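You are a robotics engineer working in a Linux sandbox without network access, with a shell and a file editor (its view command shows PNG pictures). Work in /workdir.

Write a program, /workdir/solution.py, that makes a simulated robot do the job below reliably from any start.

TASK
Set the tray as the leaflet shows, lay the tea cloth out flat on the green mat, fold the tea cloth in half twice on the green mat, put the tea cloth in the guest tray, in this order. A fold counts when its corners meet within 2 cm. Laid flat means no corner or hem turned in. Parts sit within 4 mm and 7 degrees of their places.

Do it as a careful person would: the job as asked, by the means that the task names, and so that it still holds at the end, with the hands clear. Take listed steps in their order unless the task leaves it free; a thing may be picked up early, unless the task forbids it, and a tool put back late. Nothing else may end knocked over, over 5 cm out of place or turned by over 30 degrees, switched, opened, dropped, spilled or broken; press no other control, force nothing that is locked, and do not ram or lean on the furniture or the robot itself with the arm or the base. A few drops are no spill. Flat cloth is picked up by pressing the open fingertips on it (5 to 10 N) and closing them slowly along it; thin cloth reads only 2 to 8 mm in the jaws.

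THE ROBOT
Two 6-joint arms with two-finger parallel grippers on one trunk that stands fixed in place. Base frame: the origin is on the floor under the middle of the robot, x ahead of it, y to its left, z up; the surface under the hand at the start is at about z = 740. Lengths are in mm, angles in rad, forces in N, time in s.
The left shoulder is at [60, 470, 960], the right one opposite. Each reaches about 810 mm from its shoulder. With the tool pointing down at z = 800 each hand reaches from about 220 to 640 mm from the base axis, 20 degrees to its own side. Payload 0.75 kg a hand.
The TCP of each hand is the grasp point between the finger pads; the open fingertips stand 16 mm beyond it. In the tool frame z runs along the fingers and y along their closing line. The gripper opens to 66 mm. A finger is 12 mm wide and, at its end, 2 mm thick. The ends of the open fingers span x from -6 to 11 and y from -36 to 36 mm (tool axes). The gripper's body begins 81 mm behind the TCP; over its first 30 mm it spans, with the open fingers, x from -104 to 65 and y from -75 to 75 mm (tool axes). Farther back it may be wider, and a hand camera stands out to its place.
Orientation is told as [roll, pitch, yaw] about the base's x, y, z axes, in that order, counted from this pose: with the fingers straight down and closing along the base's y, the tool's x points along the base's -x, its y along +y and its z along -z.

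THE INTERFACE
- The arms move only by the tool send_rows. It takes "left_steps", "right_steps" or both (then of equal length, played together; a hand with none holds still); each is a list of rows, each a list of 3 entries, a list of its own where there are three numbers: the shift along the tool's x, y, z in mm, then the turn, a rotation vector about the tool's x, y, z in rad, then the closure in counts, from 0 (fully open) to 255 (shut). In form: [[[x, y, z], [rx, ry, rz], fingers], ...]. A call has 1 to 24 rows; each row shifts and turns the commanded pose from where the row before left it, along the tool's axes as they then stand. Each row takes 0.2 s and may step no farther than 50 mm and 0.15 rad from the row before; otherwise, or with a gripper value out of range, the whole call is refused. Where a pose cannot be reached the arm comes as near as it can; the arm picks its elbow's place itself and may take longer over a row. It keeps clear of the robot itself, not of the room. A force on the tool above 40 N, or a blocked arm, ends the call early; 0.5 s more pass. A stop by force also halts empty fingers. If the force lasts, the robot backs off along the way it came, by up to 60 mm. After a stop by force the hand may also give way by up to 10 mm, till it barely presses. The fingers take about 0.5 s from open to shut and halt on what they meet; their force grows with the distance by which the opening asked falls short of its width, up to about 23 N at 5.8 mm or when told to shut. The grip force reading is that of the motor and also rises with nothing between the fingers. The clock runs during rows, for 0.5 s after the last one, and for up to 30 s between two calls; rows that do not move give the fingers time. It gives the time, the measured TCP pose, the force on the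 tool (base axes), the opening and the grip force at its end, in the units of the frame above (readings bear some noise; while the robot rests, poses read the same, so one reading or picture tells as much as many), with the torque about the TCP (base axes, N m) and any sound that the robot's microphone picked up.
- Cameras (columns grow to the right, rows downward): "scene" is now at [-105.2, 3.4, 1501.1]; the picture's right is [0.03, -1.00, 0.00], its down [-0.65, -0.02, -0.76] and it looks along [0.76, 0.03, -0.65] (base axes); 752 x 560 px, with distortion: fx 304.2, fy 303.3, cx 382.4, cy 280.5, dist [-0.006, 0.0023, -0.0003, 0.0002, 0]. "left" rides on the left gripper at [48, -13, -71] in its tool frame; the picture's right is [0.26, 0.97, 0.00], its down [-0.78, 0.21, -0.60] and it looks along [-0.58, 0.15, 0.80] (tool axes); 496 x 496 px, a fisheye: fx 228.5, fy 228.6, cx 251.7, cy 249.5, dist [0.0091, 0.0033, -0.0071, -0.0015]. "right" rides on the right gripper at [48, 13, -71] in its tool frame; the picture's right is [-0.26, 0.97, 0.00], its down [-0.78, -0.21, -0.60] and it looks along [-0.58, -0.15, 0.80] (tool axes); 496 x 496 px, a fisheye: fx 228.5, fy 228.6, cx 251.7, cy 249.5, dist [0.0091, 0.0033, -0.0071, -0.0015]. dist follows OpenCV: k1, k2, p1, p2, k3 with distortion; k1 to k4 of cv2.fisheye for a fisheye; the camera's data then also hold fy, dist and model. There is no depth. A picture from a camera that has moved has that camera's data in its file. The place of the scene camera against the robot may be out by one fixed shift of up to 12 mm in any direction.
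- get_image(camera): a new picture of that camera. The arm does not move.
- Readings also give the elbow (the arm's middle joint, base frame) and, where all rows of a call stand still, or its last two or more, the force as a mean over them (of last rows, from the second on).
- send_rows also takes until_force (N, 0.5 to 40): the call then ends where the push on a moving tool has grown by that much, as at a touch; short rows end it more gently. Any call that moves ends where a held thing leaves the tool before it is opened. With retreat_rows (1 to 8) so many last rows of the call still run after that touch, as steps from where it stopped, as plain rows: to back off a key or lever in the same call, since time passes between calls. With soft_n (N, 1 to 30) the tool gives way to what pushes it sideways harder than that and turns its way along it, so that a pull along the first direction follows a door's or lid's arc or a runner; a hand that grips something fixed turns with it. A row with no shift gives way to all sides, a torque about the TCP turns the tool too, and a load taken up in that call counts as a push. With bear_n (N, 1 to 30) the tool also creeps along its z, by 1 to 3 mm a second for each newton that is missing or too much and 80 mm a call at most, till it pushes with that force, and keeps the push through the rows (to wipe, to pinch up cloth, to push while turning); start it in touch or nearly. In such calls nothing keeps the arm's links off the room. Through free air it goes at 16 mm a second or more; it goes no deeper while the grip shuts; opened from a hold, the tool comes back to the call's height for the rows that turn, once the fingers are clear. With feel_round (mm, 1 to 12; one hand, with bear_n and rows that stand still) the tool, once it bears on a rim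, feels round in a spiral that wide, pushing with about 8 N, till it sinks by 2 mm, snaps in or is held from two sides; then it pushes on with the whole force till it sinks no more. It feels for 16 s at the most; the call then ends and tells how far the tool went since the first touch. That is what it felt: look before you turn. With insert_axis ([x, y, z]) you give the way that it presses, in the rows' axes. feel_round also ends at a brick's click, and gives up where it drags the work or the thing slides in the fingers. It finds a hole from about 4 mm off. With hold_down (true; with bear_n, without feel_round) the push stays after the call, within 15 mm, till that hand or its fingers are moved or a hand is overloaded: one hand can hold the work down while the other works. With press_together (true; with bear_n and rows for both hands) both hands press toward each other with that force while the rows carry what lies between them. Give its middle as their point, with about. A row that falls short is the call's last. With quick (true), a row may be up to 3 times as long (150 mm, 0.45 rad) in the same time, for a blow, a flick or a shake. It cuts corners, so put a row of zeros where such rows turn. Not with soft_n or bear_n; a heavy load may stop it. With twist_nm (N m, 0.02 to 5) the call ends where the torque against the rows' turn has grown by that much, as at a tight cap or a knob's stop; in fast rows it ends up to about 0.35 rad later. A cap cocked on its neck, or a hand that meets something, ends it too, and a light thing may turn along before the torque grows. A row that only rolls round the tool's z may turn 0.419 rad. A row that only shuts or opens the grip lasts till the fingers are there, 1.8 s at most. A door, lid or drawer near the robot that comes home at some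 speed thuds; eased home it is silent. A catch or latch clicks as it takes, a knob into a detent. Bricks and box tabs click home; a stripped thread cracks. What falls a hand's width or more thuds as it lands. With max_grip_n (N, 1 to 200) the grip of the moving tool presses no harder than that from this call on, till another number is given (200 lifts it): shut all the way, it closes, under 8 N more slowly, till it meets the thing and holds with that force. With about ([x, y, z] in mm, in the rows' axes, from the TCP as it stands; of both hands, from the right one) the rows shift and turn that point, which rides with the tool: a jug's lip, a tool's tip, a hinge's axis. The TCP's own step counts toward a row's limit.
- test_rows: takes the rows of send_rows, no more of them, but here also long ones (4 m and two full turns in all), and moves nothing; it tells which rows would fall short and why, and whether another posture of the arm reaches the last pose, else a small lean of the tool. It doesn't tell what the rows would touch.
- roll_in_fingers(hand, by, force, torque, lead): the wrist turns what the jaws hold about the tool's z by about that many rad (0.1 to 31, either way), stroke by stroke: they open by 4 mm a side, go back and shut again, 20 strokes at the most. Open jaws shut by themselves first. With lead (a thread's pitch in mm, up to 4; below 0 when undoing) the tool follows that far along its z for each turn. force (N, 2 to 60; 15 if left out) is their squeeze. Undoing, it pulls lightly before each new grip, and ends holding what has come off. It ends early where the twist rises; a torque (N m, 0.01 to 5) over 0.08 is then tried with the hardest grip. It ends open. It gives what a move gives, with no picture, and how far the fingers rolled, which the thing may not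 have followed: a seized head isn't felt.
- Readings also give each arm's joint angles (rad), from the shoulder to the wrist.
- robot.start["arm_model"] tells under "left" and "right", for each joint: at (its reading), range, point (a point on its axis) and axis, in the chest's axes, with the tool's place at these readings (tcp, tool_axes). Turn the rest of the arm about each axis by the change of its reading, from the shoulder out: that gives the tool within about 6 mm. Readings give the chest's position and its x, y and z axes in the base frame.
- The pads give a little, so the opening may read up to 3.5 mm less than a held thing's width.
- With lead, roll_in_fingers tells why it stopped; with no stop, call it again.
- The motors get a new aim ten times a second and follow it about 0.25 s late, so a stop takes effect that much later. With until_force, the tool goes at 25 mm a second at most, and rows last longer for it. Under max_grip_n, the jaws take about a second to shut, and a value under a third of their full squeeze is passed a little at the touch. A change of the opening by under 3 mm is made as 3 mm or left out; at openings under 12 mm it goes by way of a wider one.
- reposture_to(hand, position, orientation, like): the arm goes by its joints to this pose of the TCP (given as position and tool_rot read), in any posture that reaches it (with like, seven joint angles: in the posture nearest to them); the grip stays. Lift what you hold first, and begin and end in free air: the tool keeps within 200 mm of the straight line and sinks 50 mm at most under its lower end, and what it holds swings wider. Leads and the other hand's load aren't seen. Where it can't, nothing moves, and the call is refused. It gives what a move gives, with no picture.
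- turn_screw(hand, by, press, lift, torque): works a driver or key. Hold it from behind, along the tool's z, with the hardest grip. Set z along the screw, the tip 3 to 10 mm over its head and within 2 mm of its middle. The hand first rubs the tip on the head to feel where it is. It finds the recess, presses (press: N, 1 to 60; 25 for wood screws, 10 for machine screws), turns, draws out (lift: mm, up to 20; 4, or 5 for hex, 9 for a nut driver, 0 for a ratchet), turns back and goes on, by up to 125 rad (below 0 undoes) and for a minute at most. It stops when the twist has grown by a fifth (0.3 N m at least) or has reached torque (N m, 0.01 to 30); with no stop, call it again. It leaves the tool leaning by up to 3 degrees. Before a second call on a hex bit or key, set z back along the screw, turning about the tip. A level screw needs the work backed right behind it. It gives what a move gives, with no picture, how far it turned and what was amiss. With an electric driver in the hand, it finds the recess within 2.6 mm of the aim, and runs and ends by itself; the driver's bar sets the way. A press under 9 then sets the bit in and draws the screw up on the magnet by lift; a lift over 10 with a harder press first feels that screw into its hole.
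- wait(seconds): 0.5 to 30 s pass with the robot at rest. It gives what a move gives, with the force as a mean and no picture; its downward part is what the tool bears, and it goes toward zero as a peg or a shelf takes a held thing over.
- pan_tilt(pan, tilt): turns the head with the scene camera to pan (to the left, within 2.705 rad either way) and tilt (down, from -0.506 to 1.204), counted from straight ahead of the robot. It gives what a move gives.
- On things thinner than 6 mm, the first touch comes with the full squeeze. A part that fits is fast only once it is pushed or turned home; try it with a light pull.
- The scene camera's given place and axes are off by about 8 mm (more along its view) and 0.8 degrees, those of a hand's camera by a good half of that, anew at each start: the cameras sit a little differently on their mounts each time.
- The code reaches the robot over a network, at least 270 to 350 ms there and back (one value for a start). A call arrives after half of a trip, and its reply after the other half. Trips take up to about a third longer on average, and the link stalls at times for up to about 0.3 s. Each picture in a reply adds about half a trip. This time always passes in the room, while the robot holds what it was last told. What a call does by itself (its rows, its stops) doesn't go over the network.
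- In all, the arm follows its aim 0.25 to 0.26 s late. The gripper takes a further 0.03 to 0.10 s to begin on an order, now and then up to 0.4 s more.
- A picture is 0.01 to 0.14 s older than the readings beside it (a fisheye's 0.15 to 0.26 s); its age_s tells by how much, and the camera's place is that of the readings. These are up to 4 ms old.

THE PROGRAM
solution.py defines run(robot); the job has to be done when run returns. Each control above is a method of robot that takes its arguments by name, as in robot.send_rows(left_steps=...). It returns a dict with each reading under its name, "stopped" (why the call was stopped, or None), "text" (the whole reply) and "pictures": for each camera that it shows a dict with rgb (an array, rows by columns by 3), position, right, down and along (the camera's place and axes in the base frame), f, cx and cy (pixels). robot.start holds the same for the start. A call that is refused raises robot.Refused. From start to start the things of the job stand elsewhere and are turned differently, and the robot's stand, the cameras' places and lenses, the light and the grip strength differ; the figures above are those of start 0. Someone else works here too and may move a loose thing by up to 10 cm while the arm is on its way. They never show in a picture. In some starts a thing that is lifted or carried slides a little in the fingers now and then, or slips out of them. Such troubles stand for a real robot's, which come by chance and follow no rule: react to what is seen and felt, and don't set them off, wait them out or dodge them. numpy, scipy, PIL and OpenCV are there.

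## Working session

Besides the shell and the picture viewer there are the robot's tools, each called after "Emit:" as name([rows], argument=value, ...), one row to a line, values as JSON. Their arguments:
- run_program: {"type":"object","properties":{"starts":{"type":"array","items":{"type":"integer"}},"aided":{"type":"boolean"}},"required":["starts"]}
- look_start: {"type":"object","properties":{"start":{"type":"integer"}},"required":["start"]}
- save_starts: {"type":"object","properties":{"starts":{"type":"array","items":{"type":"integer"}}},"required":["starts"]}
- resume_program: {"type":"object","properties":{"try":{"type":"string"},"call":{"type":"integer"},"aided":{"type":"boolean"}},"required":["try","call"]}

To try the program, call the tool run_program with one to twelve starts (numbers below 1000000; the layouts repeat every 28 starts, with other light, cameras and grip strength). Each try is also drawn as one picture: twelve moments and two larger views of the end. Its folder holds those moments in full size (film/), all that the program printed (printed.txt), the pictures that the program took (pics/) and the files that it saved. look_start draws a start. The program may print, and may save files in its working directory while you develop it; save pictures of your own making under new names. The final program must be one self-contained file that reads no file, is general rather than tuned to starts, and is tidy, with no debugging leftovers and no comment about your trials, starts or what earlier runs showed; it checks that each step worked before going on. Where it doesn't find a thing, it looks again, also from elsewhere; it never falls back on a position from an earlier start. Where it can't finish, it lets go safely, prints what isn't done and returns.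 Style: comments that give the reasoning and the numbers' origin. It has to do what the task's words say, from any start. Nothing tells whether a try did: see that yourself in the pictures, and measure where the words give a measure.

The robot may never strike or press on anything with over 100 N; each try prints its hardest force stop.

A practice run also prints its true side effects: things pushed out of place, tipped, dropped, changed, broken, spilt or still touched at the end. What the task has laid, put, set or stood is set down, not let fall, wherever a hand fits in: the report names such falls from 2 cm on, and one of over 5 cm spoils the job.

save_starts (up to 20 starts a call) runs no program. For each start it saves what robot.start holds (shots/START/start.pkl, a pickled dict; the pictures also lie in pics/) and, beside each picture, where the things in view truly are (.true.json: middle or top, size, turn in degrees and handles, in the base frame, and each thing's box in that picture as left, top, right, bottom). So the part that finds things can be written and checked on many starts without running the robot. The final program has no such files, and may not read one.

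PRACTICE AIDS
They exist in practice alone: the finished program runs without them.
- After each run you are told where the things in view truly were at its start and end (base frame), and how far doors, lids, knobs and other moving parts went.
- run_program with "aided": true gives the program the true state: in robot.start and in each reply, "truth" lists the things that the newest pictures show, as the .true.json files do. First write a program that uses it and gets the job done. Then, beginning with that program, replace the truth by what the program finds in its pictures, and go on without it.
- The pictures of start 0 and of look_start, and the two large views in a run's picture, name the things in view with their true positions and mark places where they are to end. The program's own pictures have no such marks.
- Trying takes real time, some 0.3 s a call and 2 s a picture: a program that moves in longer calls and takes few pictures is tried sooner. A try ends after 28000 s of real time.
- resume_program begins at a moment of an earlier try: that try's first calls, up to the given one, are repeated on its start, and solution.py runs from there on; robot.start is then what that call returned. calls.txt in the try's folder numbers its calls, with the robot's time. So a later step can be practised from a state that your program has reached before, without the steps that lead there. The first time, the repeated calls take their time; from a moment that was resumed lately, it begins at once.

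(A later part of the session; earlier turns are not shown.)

```bash
cd /workdir && cat src/50_room.py src/70_seeing_cloth.py src/80_cloth.py
```

```text
# --------------------------------------------------------------- obstacles

BASKET_SIZE = np.array([180.0, 200.0])
BASKET_TOP = TABLE + 30.0
BASKET_FLOOR = TABLE + 5.0
LEAFLET_TOP = TABLE + 270.0


# The gripper as boxes in its tool frame, from its silhouettes: the fingers' rails, the block
# on its stalk, the camera, the motor with the wrist.
HAND_BOXES = np.array([[[-38, -77, -112], [30, 77, -64]], [[-116, -30, -138], [-30, 30, -94]],
                       [[28, -28, -112], [66, 28, -55]], [[-42, -42, -235], [46, 42, -110]]]) - TIP
HAND_BODY = np.concatenate([np.stack(np.meshgrid(*(np.linspace(a, b, 2 + int((b - a) / 24)) for a, b in box.T)), -1)
                           .reshape(-1, 3) for box in HAND_BOXES])


def hand_points(opening):
    """Points all over a hand in its tool axes, counted from the fingertips' middle. A finger
    widens from 12 x 2 mm at its end to about 44 x 42 mm at the body."""
    fingers = [[x - TIP[0], s * (opening / 2 + y), -back] for back in (0, 8, 16, 26, 38, 52, 68, 84)
               for x in (max(-1.5 - 0.38 * back, -22), 3.5, min(8.5 + 0.2 * back, 22))
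               for y in (0, 2 + back / 2) for s in (-1, 1)]
    return np.concatenate([HAND_BODY, fingers])


def hands_apart(poses):
    """The gap between the two grippers at these poses."""
    if norm(poses[0][0] - poses[1][0]) > 450:
        return 100.0
    gaps = []
    for (position, axes), (other, other_axes) in (poses, poses[::-1]):
        points = ((position + hand_points(50.0) @ axes.T - other) @ other_axes)[:, None]
        beyond = np.maximum(HAND_BOXES[:, 0] - points, points - HAND_BOXES[:, 1])
        gaps.append((norm(np.maximum(beyond, 0)) + np.minimum(beyond.max(-1), 0)).min())
    return min(*gaps, 100.0)


class Room:
    """What stands on the table, each thing as an upright box with rounded corners."""

    def __init__(self):
        self.things = {}
        self.put("deck", (-130, 0, 0), (600, 1600), 845.0)     # the robot's own, as the hand cameras show it

    def put(self, name, place, size, top, rounding=0.0):
        self.things[name] = np.array(place, float), np.array(size) / 2 - rounding, top, rounding

    def beside(self, name, points):
        """How far points lie outside a thing, seen from above."""
        if name not in self.things:
            return np.full(np.shape(points)[:-1], np.inf)
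        place, half, _, rounding = self.things[name]
        beyond = abs(local(place, points)) - half
        return norm(np.maximum(beyond, 0)) + np.minimum(beyond.max(-1), 0) - rounding

    def distance(self, points, skip=()):
        """The least gap between any of the points and any thing."""
        return min((np.maximum(self.beside(name, points), points[..., 2] - thing[2]).min()
                    for name, thing in self.things.items() if name not in skip), default=np.inf)

    def clearance(self, pose, opening, skip=()):
        """The gap that a hand leaves to the things, and its body to the table."""
        points = pose[0] + hand_points(opening) @ pose[1].T
        return min(self.distance(points, skip), points[:len(HAND_BODY), 2].min() - TABLE)

    def find_basket(self, scene, tray):
        """By its size. Cloth in it hides stretches of the rim, so it is also tried with the cloth."""
        plan = Plan(scene, (480, 100), (560, 1100), BASKET_TOP - 5, 2.0)
        elsewhere = (abs(local(tray, plan.grid)) < TRAY_SIZE / 2 + 30).all(-1) | (self.beside("leaflet", plan.grid) < 0)
        bamboo = opened(is_bamboo(plan.image) & ~elsewhere, 2)
        for mask in (bamboo, closed(bamboo | cloth_mask(plan), 3)):
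            for outline in plan.blobs(mask, 1500):
                place, size = box_of(outline)
                within = (abs(local(place, plan.grid)) < size / 2).all(-1)
                if (abs(np.sort(size) - BASKET_SIZE) < 22).all() and bamboo[within].mean() > 0.05:
                    self.put("basket", place, np.maximum(size, BASKET_SIZE[np.argsort(size)]), BASKET_TOP, 25.0)
                    return

    def find_leaflet(self, scene, mat):
        """The leaflet leans back from its foot, which is the near border of the big pale patch."""
        plan = Plan(scene, mat[:2] + [290, 0], (320, 900), TABLE, 2.0)
        for outline in plan.blobs(opened(is_pale(plan.image), 3), 15000)[:1]:
            ys = np.unique(outline[:, 1])
            xs = np.array([outline[outline[:, 1] == y, 0].min() for y in ys])
            half = len(ys) // 2
            slope = np.median((xs[half:2 * half] - xs[:half]) / (ys[half:2 * half] - ys[:half]))
            foot = np.median(xs - slope * ys)
            ends = np.percentile(ys[abs(xs - slope * ys - foot) < 12], [0, 100])
            place = np.array([foot + slope * ends.mean(), ends.mean(), -np.arctan(slope)])
            self.put("leaflet", np.r_[world(place, [90, 0]), place[2]], (180, np.ptp(ends) + 10), LEAFLET_TOP)


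# -------------------------------------------------------- seeing the cloth

CLOTH = 300.0                       # the side of the square tea cloth
STRIPES = np.array([1, 3, 5]) / 6   # where its white stripes meet two of its hems


def cloth_mask(plan):
    """The blue parts and the stripes and sheen between them."""
    blue = opened(is_blue(plan.image), 3)
    beside = cv2.distanceTransform(np.uint8(~blue), cv2.DIST_L2, 3) * plan.scale < 7
    return opened(closed(blue, int(11 / plan.scale) | 1) | (beside & is_pale(plan.image, -0.17)), 3)


class Corner:
    """A tip of an outline: where it is, its angle, and which way the cloth lies from it."""

    def __init__(self, outline, index):
        self.index, self.point = index, outline[index]
        arms = [outline[(index + s * np.arange(4, 17)) % len(outline)] for s in (-1, 1)]
        self.back, self.ahead = (unit(arm[-5:].mean(0) - arm[:5].mean(0)) for arm in arms)
        self.angle = (bearing(self.back) - bearing(self.ahead)) % (2 * np.pi)
        self.inward = heading(bearing(self.ahead) + self.angle / 2)
        # Blur rounds a tip off, and a turned-in tip is missing altogether: the gap between
        # the outline and the point where its two edges would meet tells which.
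        a, b = (arm.mean(0) for arm in arms)
        along = np.linalg.lstsq(np.stack([self.back, -self.ahead], 1), b - a, rcond=None)[0][0]
        self.tip = a + along * self.back
        self.blunt = norm(outline - self.tip).min()
        if self.blunt > 6:
            self.tip = self.point


class Shape:
    """The cloth's outline on a level plane, counter-clockwise in steps of 2 mm."""
    STEP = 2.0

    def __init__(self, view, outline, z):
        self.view, self.z = view, z
        if cv2.contourArea(np.float32(outline), oriented=True) < 0:
            outline = outline[::-1]
        outline = sum(np.roll(outline, k, 0) for k in range(-2, 3)) / 5
        ring = np.concatenate([outline, outline[:1]])
        run = np.r_[0, np.cumsum(norm(np.diff(ring, axis=0)))]
        self.outline = np.stack([np.interp(np.arange(0, run[-1], self.STEP), run, c) for c in ring.T], 1)
        self.area = area(self.outline)
        self.place, self.size = box_of(self.outline)
        back, ahead = (np.roll(self.outline, k, 0) - self.outline for k in (11, -11))
        angle = (bearing(back) - bearing(ahead)) % (2 * np.pi)
        sharpest = angle <= np.min([np.roll(angle, k) for k in range(-10, 11)], 0)
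        self.corners = [Corner(self.outline, i) for i in np.flatnonzero(sharpest & (angle < 2.45))]
        for corner in self.corners:
            self._judge(corner)

    @classmethod
    def seen(cls, view, centre, size, z=TABLE + 2, scale=1.0, least_area=6000):
        plan = Plan(view, centre, size, z, scale)
        found = plan.blobs(cloth_mask(plan), least_area)
        return cls(view, found[0], z) if found else None

    def depth(self, points):
        """How far inside the outline points lie; negative outside."""
        ring = np.float32(self.outline)
        points = np.asarray(points, float)
        found = [cv2.pointPolygonTest(ring, tuple(p), True) for p in points.reshape(-1, 2)]
        return np.reshape(found, points.shape[:-1])

    def edge(self, first, second):
        """The outline from one corner on to another."""
        count = (second.index - first.index) % len(self.outline)
        return np.roll(self.outline, -first.index, 0)[:count + 1]

    def _stripes(self, corner, way):
        """How far from a corner white stripes meet the outline, going on (1) or back (-1)."""
        steps = np.arange(9, 50)
        rim = self.outline[(corner.index + way * steps) % len(self.outline)]
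        along = unit(np.roll(self.outline, -4, 0) - np.roll(self.outline, 4, 0))
        inward = left_of(along[(corner.index + way * steps) % len(self.outline)])
        red = np.mean([self.view.colours(at(rim + depth * inward, self.z))[:, 0] for depth in (10, 13, 16)], 0)
        # A stripe gives back about three times the red of the blue ground; sheen up to 1.5 times.
        peaks = (red > 1.6 * np.percentile(red, 40)) & (red >= np.roll(red, 1)) & (red >= np.roll(red, -1))
        return norm(rim[peaks] - corner.tip)

    def _judge(self, corner):
        """At a real corner a stripe meets one of the two hems a sixth of the side away, and none
        meets the other. striped says which (1 ahead, -1 back); it is 0 at the end of a fold."""
        corner.striped = 0
        if 0.9 < corner.angle < 2.0:
            ahead, back = self._stripes(corner, 1), self._stripes(corner, -1)
            for way, these, others in ((1, ahead, back), (-1, back, ahead)):
                if len(these) and (abs(these - STRIPES[0] * CLOTH) < 13).all() and not (others < 75).any():
                    corner.striped = way

    def hem(self, first, second):
        """Whether the outline from one corner to the next could be one whole hem."""
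        length = self.STEP * (len(self.edge(first, second)) - 1)
        return 0.8 * CLOTH < length < 1.1 * CLOTH and norm(first.tip - second.tip) > 0.85 * length

    def nearest(self, point, within=np.inf):
        """The corner nearest to a point; None if there is none so near."""
        near = [corner for corner in self.corners if norm(corner.tip - point) < within]
        return min(near, key=lambda corner: norm(corner.tip - point), default=None)

    def inside(self, point, way, depth):
        """The spot on the line through point along `way` where it has entered the cloth by depth."""
        line = point + np.arange(-40.0, 60.0)[:, None] * way
        return line[np.argmax(self.depth(line) > 0)] + depth * way

    def chords(self, across):
        """Cuts through the outline along `across`, clear of its two sides: their ends, (n, 2, 2)."""
        s, t = self.outline @ across, self.outline @ left_of(across)
        stations = np.linspace(t.min() + 30, t.max() - 30, 12)
        ends = np.array([[s[near].min(), s[near].max()] for near in abs(t - stations[:, None]) < self.STEP])
        return ends[..., None] * across + stations[:, None, None] * left_of(across)

    def halving(self, across, insets):
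        """The two ends, right one first, of the line that halves the cloth along about `across`,
        so far inside the outline. It is square to the two edges that it crosses."""
        middles = self.chords(left_of(across)).mean(1)
        across = unit(middles[:6].mean(0) - middles[6:].mean(0))
        middle = np.median(self.chords(across).mean(1) @ across)
        edges = self.chords(left_of(across))[4:8].mean(0)
        edges += (middle - edges @ across)[:, None] * across
        return edges + np.array([[insets[0]], [-insets[1]]]) * left_of(across)

    def square(self):
        """The four corners, counter-clockwise from the near right, if the cloth lies open with
        no more than ripples in it; else None."""
        corners = [self.nearest(point, 60) for point in rectangle(self.place, self.size)]
        if all(corners) and self.area > 0.75 * CLOTH ** 2 and all(
                first.angle < 2.0 and self.hem(first, second) for first, second in zip(corners, corners[1:] + corners)):
            return corners
        return None


def square_place(tips):
    """The place (x, y, yaw) of the square that fits four tips best."""
    centre, model = tips.mean(0), rectangle(np.zeros(3), (1, 1))
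    return np.r_[centre, np.arctan2((left_of(model) * (tips - centre)).sum(), (model * (tips - centre)).sum())]


# ------------------------------------------------------ handling the cloth

PINCH_FORCE = 7.0       # N on the open fingertips; the task says 5 to 10
CORNER_GRIP = 42.0      # openings to pinch from: narrow at a corner, to gather little,
WIDE_GRIP = 58.0        # and wide where it is crumpled, so that all layers buckle
CORNER_TILT = 0.3       # keeps the grippers' bodies apart at the two ends of a hem
# How a hanging strip comes down taut while its foot stays put, from a catenary that
# friction just holds: the hand's way ahead and its height, as shares of the length.
LAYING = np.array([[0, 1.05], [0.17, 0.93], [0.35, 0.82], [0.52, 0.69], [0.68, 0.54], [0.8, 0.41],
                   [0.88, 0.29], [0.94, 0.18], [0.98, 0.08], [1, 0]])


def rising(start, end):
    """Stations from one to another, up first and across later."""
    shares = np.arange(1, 7)[:, None] / 6
    return start + shares ** np.array([1.5, 1.5, 0.8, 1.5, 1.5])[:len(start)] * (end - start)


def laying(start, end, length):
    """Stations that lay down what hangs by that length. What the way has beyond the length
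    is used up early: brushing over the mat turns the hem backward, so that it can't tuck in."""
    way = norm((end - start)[:2])
    brushed = np.minimum(np.linspace(0, 2.2, len(LAYING)), 1) * max(way - length, 0)
    ahead = LAYING[:, 0] * length + brushed
    stations = start + (ahead / ahead[-1])[:, None] * (end - start)
    stations[:, 2] = end[2] + LAYING[:, 1] * length
    return stations


class Pair:
    """Both hands as they hold one line of the cloth. A station is that line's middle (x, y, z),
    its bearing from the right hand to the left, and its length."""

    def __init__(self, arms, room, poses, upright=False):
        self.arms, self.room = arms, room
        left, right = (poses[hand][0] for hand in HANDS)
        self.start = np.r_[(left + right) / 2, bearing(left - right), norm((left - right)[:2])]
        self.axes = {hand: tool_axes(yaw_of(axes), CORNER_TILT) if upright else axes
                     for hand, (_, axes) in poses.items()}

    def station(self, xy, z, turned=0.0):
        return np.r_[xy, z, self.start[3] + turned, self.start[4]]

    def paths(self, stations):
        """The hands' poses at the stations; None if they can't reach or would meet."""
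        paths = {hand: [] for hand in HANDS}
        for x, y, z, angle, span in stations:
            poses = [self.arms.swung(hand, at([x, y] + SIDE[hand] * span / 2 * heading(angle), z),
                                     about_z(angle - self.start[3]) @ self.axes[hand]) for hand in HANDS]
            if not all(poses) or hands_apart(poses) < 6 or min(self.room.clearance(pose, 0.0) for pose in poses) < 3:
                return None
            for hand, pose in zip(HANDS, poses):
                paths[hand].append(pose)
        return paths

    def go(self, stations, speed, **options):
        paths = self.paths(stations)
        if paths is None:
            raise Trouble("the hands can't reach where the cloth has to go")
        self.arms.move(paths, speed, **options)


class ClothHands:
    """Looking at the cloth, pinching it, stroking it and letting it go."""

    def __init__(self, arms, room):
        self.arms, self.room = arms, room
        self.mat, self.tray = arms.calibration.value["mat"], arms.calibration.value["tray"]

    def survey(self):
        """The cloth's outline from the scene camera, with the hands out of the way."""
        self.arms.park()
        scene = self.arms.look("scene")
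        self.room.find_leaflet(scene, self.mat)
        self.room.find_basket(scene, self.tray)
        shape = Shape.seen(scene, self.mat[:2], (560, 1300))
        if shape is None:
            raise Trouble("the tea cloth is not to be seen")
        return shape

    def free_width(self):
        """The stretch of y over which the mat is free of the basket."""
        ys = self.mat[1] + np.arange(-200.0, 201.0, 2.0)
        xs = self.mat[0] + np.arange(-170.0, 171.0, 20.0)
        free = self.room.beside("basket", np.stack(np.meshgrid(xs, ys), -1)).min(1) > 0
        return ys[0], ys[np.argmin(np.r_[free, False]) - 1]

    def come_over(self, poses, opening):
        """To low poses; from afar by way of a height that clears all on the table."""
        paths = {}
        for hand, (point, axes) in poses.items():
            above = None
            if norm((self.arms.pose(hand)[0] - point)[:2]) > 100:
                above = self.arms.swung(hand, at(point + [0, 50 * SIDE[hand], 0], max(point[2], 880.0)), axes)
            paths[hand] = [above or (point, axes), (point, axes)]
        self.arms.move(paths, opening=opening)

    def close_up(self, poses, height, size):
        """Hover over the poses and outline the cloth there with each hand's own camera."""
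        self.come_over({hand: self.arms.swung(hand, point + height * UP, axes) or (point + 45 * UP, axes)
                        for hand, (point, axes) in poses.items()}, FULL_OPEN)
        self.arms.grip(poses, [FULL_OPEN])
        return {hand: Shape.seen(self.arms.look(hand), point, size, point[2], size / 400, 1000)
                for hand, (point, _) in poses.items()}

    def touching(self, hand, xy, yaw, opening, least=0.0, floor=TABLE, skip=()):
        """Both fingertips on the floor round xy, closing across yaw. For reach the hand tilts
        about its closing line only, so that both fingers press alike. None if there is no room."""
        for tilt in np.arange(least, 0.86, 0.04):
            axes = tool_axes(yaw, tilt)
            # Tilted, a fingertip stands on its corner, 5 mm from its middle.
            point = at(xy, floor) - axes @ np.array([5.0, 0, 0.9]) * min(1, tilt / 0.15)
            if self.arms.reaches(hand, (point, axes)) and self.arms.joints(hand, (point + 45 * UP, axes)) is not None:
                return (point, axes) if self.room.clearance((point, axes), opening, skip) > 4 else None
        return None

    def corner_pose(self, hand, shape, corner, yaw, opening=CORNER_GRIP):
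        """The pinch nearest to a corner that has both fingertips well on the cloth, or None."""
        across = left_of(heading(yaw)) * (opening / 2 + 1)
        for inset in np.arange(22.0, 80.0, 2.0):
            spots = corner.tip + inset * corner.inward + np.arange(-10, 11, 2)[:, None] * left_of(corner.inward)
            margins = np.minimum(shape.depth(spots + across), shape.depth(spots - across))
            if margins.max() > 5.5:
                return self.touching(hand, spots[margins.argmax()], yaw, opening, CORNER_TILT)
        return None

    def corner_poses(self, hand, shape, corner):
        """The best few pinches. Closing across the corner leaves the least crease; other ways
        serve where reach or room forbid that."""
        poses = []
        for twist in (0.0, 0.4, -0.4, 0.8, -0.8, np.pi / 2):
            for flip in (0.0, np.pi):
                pose = len(poses) < 5 and self.corner_pose(hand, shape, corner, bearing(corner.inward) + twist + flip)
                poses += [pose] if pose else []
        return poses

    def bear_down(self, poses, force):
        """From just above, press the fingertips on the cloth. Returns each aim's height over its pose."""
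        self.arms.move({hand: (point - 2 * UP, axes) for hand, (point, axes) in poses.items()}, SLOW, free=False)
        return {hand: raised - 2 for hand, raised in self.arms.press(poses, force).items()}

    def pinch(self, poses, opening, lift=20.0):
        """Press the open fingertips on the cloth, close slowly and lift a little. Returns the
        hands that got nothing."""
        arms = self.arms
        self.come_over({hand: (point + 30 * UP, axes) for hand, (point, axes) in poses.items()}, opening)
        self.bear_down(poses, PINCH_FORCE)
        # Under 12 mm the jaws go by way of a wider opening, so the last step is one jump.
        arms.glide(poses, np.linspace(opening, 14, 9)[1:])
        arms.grip(poses, [0, 0])
        arms.move({hand: (point + lift * UP, axes) for hand, (point, axes) in poses.items()}, SLOW)
        return [hand for hand in poses if not self.holds(hand)]

    def holds(self, hand):
        return self.arms.closure[hand] == 255 and self.arms.opening[hand] > 0.6

    def pinch_corners(self, corners, poses):
        """Pinch {hand: corner} at about these poses, each placed anew by a close look.
        Returns how far from the tips the hands hold."""
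        insets = {}
        for opening in (CORNER_GRIP, WIDE_GRIP):
            for hand, near in self.close_up(poses, 70.0, 180.0).items():
                found = near and near.nearest(corners[hand].tip, 25)
                pose = found and self.corner_pose(hand, near, found, yaw_of(poses[hand][1]), opening)
                if not pose:
                    raise Trouble("a corner of the tea cloth is not where it was")
                poses, insets[hand] = {**poses, hand: pose}, norm(pose[0][:2] - found.tip)
            poses = {hand: poses[hand] for hand in self.pinch(poses, opening)}
            if not poses:
                return insets
        raise Trouble("a corner of the tea cloth could not be pinched")

    def unpinch(self, hands, opening):
        """The pinch backwards: pressing while the fingers open irons its crease out."""
        poses = {}
        for hand in hands:
            point, axes = self.arms.pose(hand)
            poses[hand] = self.touching(hand, point[:2], yaw_of(axes), opening)
        pressing = {hand: pose for hand, pose in poses.items() if pose}
        if pressing:
            self.bear_down(pressing, PINCH_FORCE - 1)
        self.arms.glide(hands, np.r_[np.linspace(14, opening, 6), opening, opening])
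        self.back_off(hands)

    def let_go(self, hands):
        self.arms.grip(hands, [32.0])
        self.back_off(hands)

    def back_off(self, hands):
        paths = {}
        for hand in hands:
            point, axes = self.arms.pose(hand)
            paths[hand] = [self.arms.swung(hand, point + way, axes) or (point, axes)
                           for way in (12 * UP, 20 * UP - 50 * axes[:, 2])]
        self.arms.move(paths, 14)

    def stroking(self, hand, start, end):
        """The two poses of a stroke with shut fingers, or None."""
        yaw = bearing((start + end) / 2 - SHOULDER[hand][:2])
        farther = max(start, end, key=lambda xy: norm(xy - SHOULDER[hand][:2]))
        for yaw in (yaw, yaw + 0.6, yaw - 0.6):
            pose = self.touching(hand, farther, yaw, 0.0)
            if pose:
                path = [(pose[0] + at(xy - farther, 0.0), pose[1]) for xy in (start, end)]
                if all(self.arms.reaches(hand, pose) and self.room.clearance(pose, 0.0) > 2 for pose in path):
                    return path
        return None

    def stroke(self, paths):
        """Press shut fingertips on the cloth and slide them: the cloth clings to them more than to the mat."""
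        starts = {hand: path[0] for hand, path in paths.items()}
        self.come_over({hand: (point + 35 * UP, axes) for hand, (point, axes) in starts.items()}, 0.0)
        heights = self.bear_down(starts, PINCH_FORCE)
        self.arms.move({hand: [(point + (heights[hand] - 1) * UP, axes) for point, axes in path]
                        for hand, path in paths.items()}, SLOW, free=False)
        self.back_off(paths)
```

```bash
cd /workdir && cat src/82_spreading.py src/84_folding.py
```

```text
class Spreading(ClothHands):
    """Gets the cloth out of its basket and flat on the mat. Each round looks at how it lies
    and does the one thing that helps most."""

    def spread(self):
        """Returns the flat cloth's outline."""
        tried, strokes, lack = [], 0, np.inf
        for _ in range(36):
            shape = self.survey()
            corners = shape.square()
            try:
                if corners:
                    before, lack = lack, self.lack_of(shape, corners)
                    if lack < 1:
                        return shape
                    # Strokes take out ripples. If they no longer help, a hem is tucked in.
                    strokes += 1 if lack < 0.8 * before else 2
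                    if strokes < 9 and self.smooth(shape, corners, tried):
                        continue
                strokes, lack = 0, np.inf
                on_basket = (self.room.beside("basket", shape.outline) < 8).mean()
                pair = None if on_basket > 0.3 else self.best_pair(shape, tried, hems_only=on_basket > 0.03)
                if pair:
                    self.hang_and_lay(*pair)
                elif on_basket > 0.85:
                    self.out_of_basket(shape, tried)
                else:
                    self.draw_out(shape, tried, on_basket > 0.03)
            except Trouble as trouble:
                self.recover(trouble)
        raise Trouble("the tea cloth would not lie flat")

    def recover(self, trouble):
        """After a slip or a stop: set down what is still held, and free the hands."""
        print("trying again:", trouble)
        holding = [hand for hand in HANDS if self.holds(hand)]
        for hand in holding:
            point, axes = self.arms.pose(hand)
            top = max([TABLE] + [thing[2] for name, thing in self.room.things.items()
                                 if name != "leaflet" and self.room.beside(name, point) < 25])
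            pose = self.arms.swung(hand, at(point, min(point[2], top + 15)), tool_axes(yaw_of(axes)), most=0.8)
            if pose and self.room.clearance(pose, 32.0) > 2:
                self.arms.move({hand: pose}, 14)
            self.let_go([hand])
        self.let_go([hand for hand in HANDS if hand not in holding] or HANDS)

    @staticmethod
    def repeats(tried, points):
        """How often these spots have been tried already."""
        return sum(np.shape(old) == np.shape(points) and norm(old - points).max() < 20 for old in tried)

    # ---- onto the mat

    def out_of_basket(self, shape, tried):
        """Draw the cloth onto the mat by the smoother of its two corners on that side."""
        hand = "left"
        over = self.arms.reaching(hand, at(shape.place[:2], BASKET_FLOOR + 5))
        shape = over and self.close_up({hand: over}, 190.0, 340.0)[hand]
        if shape is None:
            raise Trouble("the tea cloth was not found in its basket")
        options = []
        box = rectangle(shape.place, shape.size)
        for corner, before, after in zip(box, np.roll(box, 1, 0), np.roll(box, -1, 0)):
            inward = unit(unit(before - corner) + unit(after - corner))
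            spot = corner + 50 * inward
            patch = spot + np.mgrid[-16:17:2, -16:17:2].reshape(2, -1).T
            rough = np.log(shape.view.colours(at(patch, shape.z))[:, 0] + 5).std()
            # Facing outward, the hand can tilt toward the mat later.
            pose = at(spot, BASKET_FLOOR), tool_axes(bearing(-inward))
            if self.arms.reaches(hand, pose):
                options.append((rough + (inward[1] < 0) + 2 * self.repeats(tried, spot), pose, inward))
        if not options:
            raise Trouble("the basket is out of reach")
        _, pose, inward = min(options, key=lambda option: option[0])
        tried.append(pose[0][:2])
        if self.pinch({hand: pose}, WIDE_GRIP, lift=45.0):
            raise Trouble("the tea cloth could not be pinched in its basket")
        self.drag(hand, self.mat[:2] + [-20, -20], inward)

    def drag(self, hand, goal, inward):
        """Draw a held corner to goal, or as far as the hand reaches, with the cloth trailing."""
        point, axes = self.arms.pose(hand)
        way = goal - point[:2]
        axes = tool_axes(yaw_of(axes) + np.clip(wrap(bearing(-way) - bearing(inward)), -1.2, 1.2))
        for share in np.arange(1, 0.1, -0.05):
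            end = point[:2] + share * way
            path = [self.arms.swung(hand, at(xy, z), axes)
                    for xy, z in ((end - 0.3 * share * way, max(point[2], TABLE + 15)), (end, TABLE + 12))]
            if all(path) and self.touching(hand, end, yaw_of(axes), 50.0):
                self.arms.move({hand: path}, 12)
                return self.unpinch([hand], 50.0)
        raise Trouble("there is no room to draw the tea cloth out")

    def draw_out(self, shape, tried, from_basket):
        """Draw the cloth by one corner: away from the basket, or else toward the mat's far or near side."""
        options = []
        for corner in shape.corners:
            if from_basket:
                goal = self.mat[:2] + [40, -165]
            else:
                goal = np.array([self.mat[0] + 150 * np.sign(self.mat[0] - shape.place[0]), np.mean(self.free_width())])
            for hand in HANDS:
                for pose in self.corner_poses(hand, shape, corner)[:1]:
                    behind = (shape.place[:2] - corner.tip) @ unit(goal - shape.place[:2])
                    cost = behind + 40 * corner.angle + 0.3 * norm(goal - SHOULDER[hand][:2])
                    options.append((cost + 100 * self.repeats(tried, corner.tip), hand, corner, pose, goal))
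        if not options:
            raise Trouble("no corner of the tea cloth is within reach")
        _, hand, corner, pose, goal = min(options, key=lambda option: option[0])
        tried.append(corner.tip)
        self.pinch_corners({hand: corner}, {hand: pose})
        self.drag(hand, goal, corner.inward)

    # ---- opening it by its own weight

    def best_pair(self, shape, tried, hems_only):
        """The two corners most likely to be the ends of one hem, by hand; the pinches there;
        whether the cloth then trails away from the robot; and whether a hem was seen."""
        options = []
        for first in shape.corners:
            for second in shape.corners:
                line = first.tip - second.tip
                # Going counter-clockwise from first to second, the bulk of the cloth lies to the left.
                if norm(line) < 140 or (shape.outline.mean(0) - first.tip) @ left_of(line) > 0:
                    continue
                hem = shape.hem(first, second)
                merit = sum(abs(c.striped) + (0.85 < c.angle < 1.7) - (c.angle > 2) for c in (first, second))
                merit += 1.5 * hem + norm(line) / 300 - 1.5 * self.repeats(tried, np.array([first.tip, second.tip]))
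                for away in (True, False):
                    across = unit(line)[1] * (1 if away else -1)
                    if across > -0.3 and (hem or not hems_only):
                        options.append((merit + 0.8 * away + 0.3 * across, first, second, away, hem))
        for _, first, second, away, hem in sorted(options, key=lambda option: -option[0])[:12]:
            corners = dict(zip(HANDS, (first, second) if away else (second, first)))
            lefts, rights = (self.corner_poses(hand, shape, corners[hand]) for hand in HANDS)
            for i, j in sorted(np.ndindex(len(lefts), len(rights)), key=sum):
                poses = {"left": lefts[i], "right": rights[j]}
                if hands_apart([lefts[i], rights[j]]) > 15 \
                        and self.hanging_route(Pair(self.arms, self.room, poses, upright=True), away, hem):
                    tried.append(np.array([first.tip, second.tip]))
                    return corners, poses, away, hem
        return None

    def hanging_route(self, pair, away, hem):
        """The stations up into the air and those down onto the mat, or None if out of reach.
        The cloth is laid the way round that it was picked up; otherwise the held hem tucks in."""
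        low, high = self.free_width()
        y = np.clip(0.0, *sorted([min(low + 185, (low + high) / 2), max(high - 185, (low + high) / 2)]))
        turned = wrap(np.pi / 2 - pair.start[3])
        # The pinches sit 27 mm from the hem and gather 40 mm more; an unknown hold may hang longer.
        length = CLOTH - 67 if hem else CLOTH - 30
        way = 1 if away else -1
        end = pair.station([self.mat[0] - 130 * way, y], TABLE + 12, turned)
        for ahead in np.arange(190.0, 90.0, -15.0):
            start = pair.station([self.mat[0] + ahead * way, y], TABLE + length + 60, turned)
            up = rising(pair.start, np.r_[(start[:2] + end[:2]) / 2, start[2:]])
            down = np.r_[[start], laying(start, end, length)]
            clear = self.room.beside("leaflet", start[:2] + np.array([[0, -150], [0, 150]])).min() > 15
            if clear and pair.paths(np.r_[up, down]):
                return up, down
        return None

    def hang_and_lay(self, corners, poses, away, hem):
        """Lift the cloth by two corners, so that it falls open, and lay it down again."""
        insets = self.pinch_corners(corners, poses)
        pair = Pair(self.arms, self.room, {hand: self.arms.pose(hand) for hand in HANDS}, upright=True)
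        route = self.hanging_route(pair, away, hem)
        if route is None:
            raise Trouble("the tea cloth can't be lifted from where it is held")
        up, down = route
        pair.go(up, STEADY)
        # Each pinch has gathered the hem as far as its inner fingertip.
        taut = CLOTH - (sum(insets.values()) + CORNER_GRIP) / np.sqrt(2) if hem else 340.0
        if taut > pair.start[4] + 5:
            pair.go([np.r_[up[-1, :4], taut]], 5, until_force=7.0)
            down[:, 4] = norm(self.arms.pose("left")[0] - self.arms.pose("right")[0])
        pair.go(down[:2], 14)
        self.arms.grip(HANDS, [0] * 4)      # the swinging dies away
        pair.go(down[2:], 12)
        self.unpinch(HANDS, 50.0)

    # ---- smoothing

    def goal_of(self, tips):
        """The place nearest to the present one at which the whole square is on the mat."""
        place = square_place(tips)
        low, high = self.free_width()
        most = np.clip((high - low - CLOTH - 16) / CLOTH, 0.0, 0.12)
        yaw = self.mat[2] + np.clip(place[2] - self.mat[2], -most, most)
        half = CLOTH / 2 * (1 + abs(yaw - self.mat[2])) + 14
        room = max(MAT_SIZE[0] / 2 - half, 0), max((high - low) / 2 - half, 0)
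        middle = np.array([self.mat[0], (low + high) / 2])
        return np.r_[middle + np.clip(place[:2] - middle, np.negative(room), room), yaw]

    def lack_of(self, shape, corners):
        """Below 1 if the cloth lies flat on the mat. Flat, the outline measures 97 % of the
        square, and its tips come within 8 mm of the square's; a turned-in hem takes 7 % or more."""
        tips = np.array([corner.tip for corner in corners])
        askew = norm(tips - rectangle(square_place(tips), (CLOTH, CLOTH))).max()
        astray = norm(rectangle(square_place(tips), (CLOTH, CLOTH)) - rectangle(self.goal_of(tips), (CLOTH, CLOTH))).max()
        return max(askew / 9, astray / 11, (0.97 - shape.area / CLOTH ** 2) / 0.025)

    def smooth(self, shape, corners, tried):
        """Stroke two corners outward to where they belong. Returns whether that could be done."""
        tips = np.array([corner.tip for corner in corners])
        goal = self.goal_of(tips)
        shift = goal[:2] - tips.mean(0)
        outward = unit(rectangle(goal, (1, 1)) - goal[:2])
        ways = rectangle(goal, (CLOTH, CLOTH)) - tips
        # Cloth can be pulled but not pushed, and the soft joints give 4 mm.
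        ways += outward * (4 + np.maximum(-(ways * outward).sum(1, keepdims=True), 0))
        starts = np.array([shape.inside(tip, -way, 20.0) for tip, way in zip(tips, outward)])
        options = []
        for left, right in ((3, 1), (2, 0), (3, 0), (2, 1)):
            diagonal = abs(left - right) == 2
            merit = norm(ways[[left, right]]).sum() * (1 if diagonal else 0.7)
            options.append((merit, {"left": (starts[left], ways[left]), "right": (starts[right], ways[right])}))
        if norm(shift) > 20:
            # It has to move as a whole: by the middle of the hem that goes ahead.
            middles = (tips + np.roll(tips, -1, 0)) / 2
            middle = middles[np.argmax(middles @ shift)]
            start = shape.inside(middle, unit(tips.mean(0) - middle), 20.0)
            options += [(3 * norm(shift) + SIDE[hand] * start[1] / 100, {hand: (start, 1.1 * shift)}) for hand in HANDS]
        for _, strokes in sorted(options, key=lambda option: -option[0]):
            paths = {hand: self.stroking(hand, start, start + way) for hand, (start, way) in strokes.items()}
            if all(paths.values()):
                self.stroke(paths)
                return True
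        return False


HALF = CLOTH / 2
FOLD_GRIP = 49.0        # the cloth buckles in steps of a sixth of 100 mm; this takes three of them
FOLD_HANG = HALF - 16   # what hangs below the fingertips from a pinched fold line
FOLD_INSET = 17.0       # from an edge to the middle of the 12 mm wide fingertips
HEM_INSET = 23.0        # the same at two hems, of which the lower may lie further in


class Cloth(Spreading):
    """Folds the cloth and puts it in the tray. Carried corner to corner, so stiff a cloth buckles
    into a Z. So the hands pinch the fold line itself and lift it: both halves then hang side by
    side, equally long, and are laid down together."""

    def fold_route(self, poses, crease, turned, way):
        """The pair of hands and its stations for a fold whose crease is laid at `crease`, going
        along `way`, after the fold line has been turned by that much."""
        pair = Pair(self.arms, self.room, poses)
        down = laying(pair.station(crease - (FOLD_HANG + 50) * way, 0.0, turned),
                      pair.station(crease - 30 * way, TABLE + 16, turned), FOLD_HANG - 6)
        # The lower half lags behind by the bend under the fingers; a low drag draws it level.
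        down = np.r_[down, [pair.station(crease - back * way, TABLE + 5, turned) for back in (22, 0)]]
        top = down[0] + [0, 0, 25, 0, 0]
        # Straight up first, so that both halves are drawn in alike.
        lifted = np.r_[pair.start[:2], top[2:3], pair.start[3:]]
        return pair, np.r_[[(pair.start + lifted) / 2, lifted, (lifted + top) / 2, top]], down

    def fold(self, poses, crease, turned, way):
        if self.pinch(poses, FOLD_GRIP):
            raise Trouble("the fold line could not be pinched")
        pair, up, down = self.fold_route(poses, crease, turned, way)
        pair.go(up, 12)
        self.arms.grip(HANDS, [0] * 3)
        pair.go(down, 10)
        self.let_go(HANDS)

    def second_fold_plan(self, near, far):
        """The arguments of fold() for a fold line from near to far; None if out of reach. The
        hands stand one behind the other, so the near one leans back."""
        yaw = bearing(far - near)
        for far_hand, near_hand in (HANDS[::-1], HANDS):
            ahead = self.touching(far_hand, far, yaw, FOLD_GRIP)
            for least in (0.6, 0.7, 0.8) if ahead else ():
                poses = {far_hand: ahead, near_hand: self.touching(near_hand, near, yaw, FOLD_GRIP, least)}
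                if poses[near_hand] and hands_apart(list(poses.values())) > 14:
                    # The crease is to face the tray and lie along its side, as far as reach allows.
                    for turned in np.array([1, 0.5, 0]) * wrap(self.tray[2] - yaw, np.pi):
                        way = -left_of(heading(yaw + turned))
                        for onward in (70, 100, 40):
                            crease = (near + far) / 2 + onward * way + [5, 0]
                            packet = crease - HALF / 2 * way + rectangle(np.r_[0, 0, yaw + turned], (HALF, HALF))
                            pair, up, down = self.fold_route(poses, crease, turned, way)
                            if self.margin(packet) > 5 and pair.paths(np.r_[up, down][::-1]):
                                return poses, crease, turned, way
                    break
        return None

    def margin(self, points):
        """How far points lie inside the mat and off the basket."""
        return min((MAT_SIZE / 2 - abs(local(self.mat, points))).min(), self.room.beside("basket", points).min())

    def first_fold_plan(self, poses):
        """The arguments of fold() that leave the cloth on the mat, turned as little as can be,
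        and with the second fold within reach even if it lies 12 mm off."""
        rim = np.concatenate([np.linspace([-HALF / 2, s * HALF], [HALF / 2, s * HALF], 4) for s in (-1, 1)])

        def cost(place):
            return (10 * max(15 - self.margin(world(place, rim)), 0) + 200 * abs(place[2])
                    + 0.2 * norm(place[:2] - [340, -35]))

        places = [self.mat + [x, y, yaw] for x in range(-100, 1, 20) for y in range(-80, 81, 8)
                  for yaw in np.arange(-0.8, 0.81, 0.2)]
        ends = np.array([[FOLD_INSET - HALF / 2, 0], [HALF / 2 - HEM_INSET, 0]])
        for place in sorted(places, key=cost)[:500]:
            if all(self.second_fold_plan(*world(place, ends + off)) for off in ([-12, 0], [12, 12], [12, -12])):
                turned = wrap(place[2] + np.pi / 2 - bearing(poses["left"][0] - poses["right"][0]))
                plan = poses, world(place, [HALF / 2 - FOLD_HANG, 0]), turned, -heading(place[2])
                pair, up, down = self.fold_route(*plan)
                if pair.paths(np.r_[up, down]):
                    return plan
        raise Trouble("the mat leaves no place to fold the tea cloth within reach")

    def first_fold(self, shape):
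        right, left = shape.halving(heading(shape.place[2]), (FOLD_INSET, FOLD_INSET))
        poses = {"left": self.touching("left", left, bearing(right - left), FOLD_GRIP),
                 "right": self.touching("right", right, bearing(left - right), FOLD_GRIP)}
        if not all(poses.values()):
            raise Trouble("there is no room to pinch the fold line")
        self.fold(*self.first_fold_plan(poses))

    def second_fold(self, shape):
        yaw = shape.place[2] if shape.size[0] < shape.size[1] else wrap(shape.place[2] + np.pi / 2, np.pi)
        plan = self.second_fold_plan(*shape.halving(-left_of(heading(yaw)), (FOLD_INSET, HEM_INSET)))
        if plan is None:
            raise Trouble("the second fold is out of reach")
        self.fold(*plan)
```

```bash
cd /workdir && cat devhead.py mk.py go.sh exp/common2.py exp/e44.py
```

```text
# ---- dev harness
import pickle as _pk, sys as _sys, time as _time, traceback as _tb, base64 as _b64
np.set_printoptions(precision=1,suppress=True,linewidth=220)
LOG=[]; _OUT=[]
def P(*a):
    _OUT.append('[%d] '%(len(LOG)-1+OFFSET[0])+' '.join(('%.2f'%x if isinstance(x,float) else str(x)) for x in a))
OFFSET=[0]
class Rec:
    def __init__(s,robot): s._r=robot; s.start=robot.start; s.Refused=robot.Refused; LOG.append(('start',None,robot.start))
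    def __getattr__(s,n):
        def f(**k):
            r=getattr(s._r,n)(**k); LOG.append((n,k,r))
            if r.get('stopped'): P('STOP',r['stopped'][:110])
            for l in r['text'].split('\n'):
                if 'reach' in l or 'sound' in l or 'short' in l: P('TEXT',l[:160])
            return r
        return f
def truth(name,arms=None):
    for n,k,r in LOG[::-1]:
        for t in r.get('truth') or []:
            if t['name']==name: return t
def tomine(arms,p):
    m=np.array(truth('green mat')['top'],float); p=np.array(p,float)
    return at(world(arms.calibration.value['mat'],p[...,:2]-m[:2]),p[...,2])
SNAP={}
def snap(arms,**extra):
    d={k:v for k,v in arms.__dict__.items() if k not in('robot','reply','calibration')}
    SNAP[len(LOG)-1+OFFSET[0]]=_pk.dumps((d,arms.calibration.value,dict(extra,gain=arms.calibration.gain))); P('SNAP')
def restore(robot,blob):
    d,v,extra=_pk.loads(_b64.b64decode(blob)); a=Arms.__new__(Arms); a.__dict__.update(d); a.robot=robot
    a.calibration=Calibration(v['mat'],v['tray']); a.calibration.value=v; a.calibration.gain=extra.get('gain',{}); return a,extra
def harness(f):
    def go(robot):
        t=_time.time()
        try: f(Rec(robot))
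        except Exception: P(_tb.format_exc())
        finally:
            P('real',_time.time()-t); open('out.txt','w').write('\n'.join(_OUT)+'\n'); _pk.dump(LOG,open('log.pkl','wb')); _pk.dump(SNAP,open('snap.pkl','wb'))
    return go
def cl(A,tag=''):
    A.look('scene'); t=truth('tea cloth'); P('CLOTH',tag,np.array(t['own_corners']).astype(int).tolist(),t['lies_open'],t['top_z'],{k:v for k,v in t.items() if k not in('name','centre','corners','top_z','own_corners','lies_open')}); return tomine(A,t['own_corners'])
def err(A,h,pose,tag=''): p,R=A.pose(h); P(tag,h,'err',p-pose[0],np.degrees(turn_of(R@pose[1].T)),'F',A.force[h],'w',A.opening[h],A.reply[h+'_grasp_force'],A.reply['time'])

def resume(robot):
    "the snapshot whose left joints are those of robot.start"
    st=robot.start
    if 'left_position' not in st: st=robot.wait(seconds=0.5); OFFSET[1:]=[1]
    a=Arms.__new__(Arms); a.q={}; a.opening={}; a.force={}; a._read(st)
    k=min(BLOBS,key=lambda k:abs(np.array(BLOBS[k][1])-a.q['left']).max()); OFFSET[0]=BLOBS[k][0]; P('RESUME',k)
    A,extra=restore(robot,BLOBS[k][2]); A._read(st); return A,extra
def sides_of(c): c=np.array(c,float)[:,:2]; return norm(c-np.roll(c,-1,0)).round().astype(int).tolist()
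def gaps():
    c=np.array(truth('tea cloth')['own_corners'],float); d=[norm(c[i,:2]-c[j,:2]) for i,j in ((0,1),(3,2),(0,3),(1,2),(0,2),(1,3))]
    return np.round(d).astype(int).tolist()
def traced(name):
    def f(self,*a,**k):
        P('>',name,*[x for x in a if isinstance(x,(bool,str,Trouble,np.bool_))],*[{h:c.tip.round().tolist() for h,c in x.items()} for x in a if isinstance(x,dict) and isinstance(list(x.values())[0],Corner)],*([{h:(p[0][0][:2].round().tolist(),(p[1][0]-p[0][0])[:2].round().tolist()) for h,p in a[0].items()}] if name=='stroke' else []))
        self.last=name; return getattr(Cloth,name)(self,*a,**k)
    return f
class Dev(Cloth):
    last='in'
    def survey(J):
        s=Cloth.survey(J); t=truth('tea cloth'); LOG[-1][1]['survey']=J.last[:6]; c=s.square()
        P('SURVEY',J.last,'t',int(J.arms.reply['time']),'area %.2f'%(s.area/9e4),'lack %.1f'%J.lack_of(s,c) if c else 'box %d %d'%tuple(s.size),t['lies_open'],t['top_z'],np.array(t['own_corners']).astype(int).tolist(),gaps()); snap(J.arms,things=J.room.things); return s
    def bear_down(J,poses,force):
        r=Cloth.bear_down(J,poses,force); A=J.arms
        if J.last[:6] in('first_','second','into_t','out_of'):
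            P('press',*[(h[0],'x %.1f y %.1f z %.1f roll %.1f tilt %.0f F %.0f up %.0f'%(*((A.pose(h)[0]-p)@R)[:2],(A.pose(h)[0]-p)[2],np.degrees(A.pose(h)[1][2,1]),np.degrees(np.arccos(-R[2,2])),A.force[h][2],r[h])) for h,(p,R) in poses.items()])
        return r
    def pinch(J,poses,opening,**k):
        if J.last[:6]=='first_':
            C=tomine(J.arms,truth('tea cloth')['own_corners']); P('aim off',[round(float((C[np.argsort(norm(C-p))[:2]].mean(0)-p)@R[:,1]),1) for p,R in poses.values()])
        r=Cloth.pinch(J,poses,opening,**k); P('pinched',[J.arms.opening[h] for h in poses]); return r
    def fold(J,poses,crease,turned,way):
        P('fold',{h[0]:p[0][:2].round().tolist() for h,p in poses.items()},'crease',crease.round(),'turn %.2f'%turned,'way',way); Cloth.fold(J,poses,crease,turned,way)
for n in ('recover','out_of_basket','draw_out','hang_and_lay','stroke','first_fold','second_fold','into_tray'): setattr(Dev,n,traced(n))
def job(A,extra={}):
    room=Room(); room.put('tray',A.calibration.value['tray'],TRAY_SIZE,TRAY_TOP); room.things.update(extra.get('things',{})); return Dev(A,room)
print=P
def st(A,tag,pics=False):
    A.look('scene'); LOG[-1][1]['survey']=tag; t=truth('tea cloth'); c=tomine(A,t['own_corners']); ps=[A.pose(h)[0] for h in HANDS]
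    P(tag,'tips',np.round(ps).astype(int).tolist(),'w',[A.opening[h] for h in HANDS],'C',c.round().astype(int).tolist(),gaps()[:4],t['top_z'])
    if pics: A.look('left'); A.look('right')
    return c
"mk.py exp.py [run_dir:call ...]: dev build; snapshots are keyed by the robot's time and left position"
import sys,pickle,base64,glob; from dev import build
s=build()+open('devhead.py').read(); B={}
for a in sys.argv[2:]:
    d,c=a.split(':'); c=int(c); sn=pickle.load(open(f'runs/{d}/snap.pkl','rb'))
    B[a]=(c,pickle.loads(sn[c])[0]['q']['left'].tolist(),base64.b64encode(sn[c]))
s+='BLOBS=%r\n'%B
s+=open(sys.argv[1]).read(); compile(s,'s','exec'); open('solution.py','w').write(s)
#!/bin/bash
# go.sh exp.py 'PARAMS' snaps...
f=$1; p=$2; shift 2; (echo "$p"; cat $f) > /tmp/cur.py; python3 mk.py /tmp/cur.py "$@"
def tc(A,tag,pics=()):
    A.look('scene'); LOG[-1][1]['survey']=tag; t=truth('tea cloth'); C=tomine(A,t['own_corners'])
    P(tag,[A.pose(h)[0].round().astype(int).tolist() for h in HANDS],[A.opening[h] for h in HANDS],C.round().astype(int).tolist(),gaps()[:4],t['top_z'])
    for h in pics: A.look(h)
    return C
def scoop_axes(yaw,tilt):
    "fingers swung toward yaw, closing in that plane; camera on the right of yaw... "
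    return tool_axes(yaw-np.pi/2,tilt,yaw)
def scoop_pose(xy,z,yaw,tilt,w):
    R=scoop_axes(yaw,tilt); up=R[:,1]*np.sign(R[2,1]); return at(xy,z)+up*w/2,R
@harness
def run(robot):
    A,x=resume(robot); J=job(A,x); held,foot=x['held'],x['foot']; C=tc(A,'start')
    RK=tool_axes(-np.pi/2,.4)
    def both(X,y,z,th):
        "th: 0 flap level, pi/2 hanging"
        d=np.array([0,-np.cos(th),np.sin(th)]); ps=np.array([X,y,TABLE+z]); pk=ps-[SPAN,0,0]-DS*d; s=th/1.57
        S=A.swung('right',ps,scoop_axes(np.pi/2,.7*(1-s))); K=A.swung('left',pk,turn([-.8*s,0,0])@about_y(-.35)@RK)
        return {'right':S,'left':K}
    def go(pts,v=12):
        ps=[both(*p) for p in pts]; A.move({h:[p[h] for p in ps] for h in HANDS},v)
    X=405; L=262
    go([(X-10,-105,70,.4),(X,-110,140,1.1),(X,-90,220,1.57),(X,-70,L+25,1.57),(X,-130,L+25,1.57),(X,YF-60,L+15,1.57)]); A.grip(HANDS,[0]*5); tc(A,'hang',HANDS)
    go([(X,YF-20,L-5,1.57),(X,YF+40,L-20,1.57)]); tc(A,'brush')
    go([(X,YF+100,L*.82,1.57),(X,YF+150,L*.69,1.57),(X,YF+205,135,1.57)]); C=tc(A,'top',HANDS)
    for k,angles in enumerate(((0,20,40),(55,70),(80,90))):
        f=C[foot].mean(0); end=np.array([f[0]-GX,f[1]+GY]); cy=f[1]+150
        go([(X+(end[0]-X)*min(1,a/60),cy+(end[1]-cy)*np.sin(np.radians(a)),16+(130-16)*np.cos(np.radians(a)),1.57*(1-a/90)) for a in angles],8); C=tc(A,'arc%d'%k,HANDS)
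    A.grip(HANDS,[24.]); J.back_off(HANDS); tc(A,'free',HANDS); J.survey()
```

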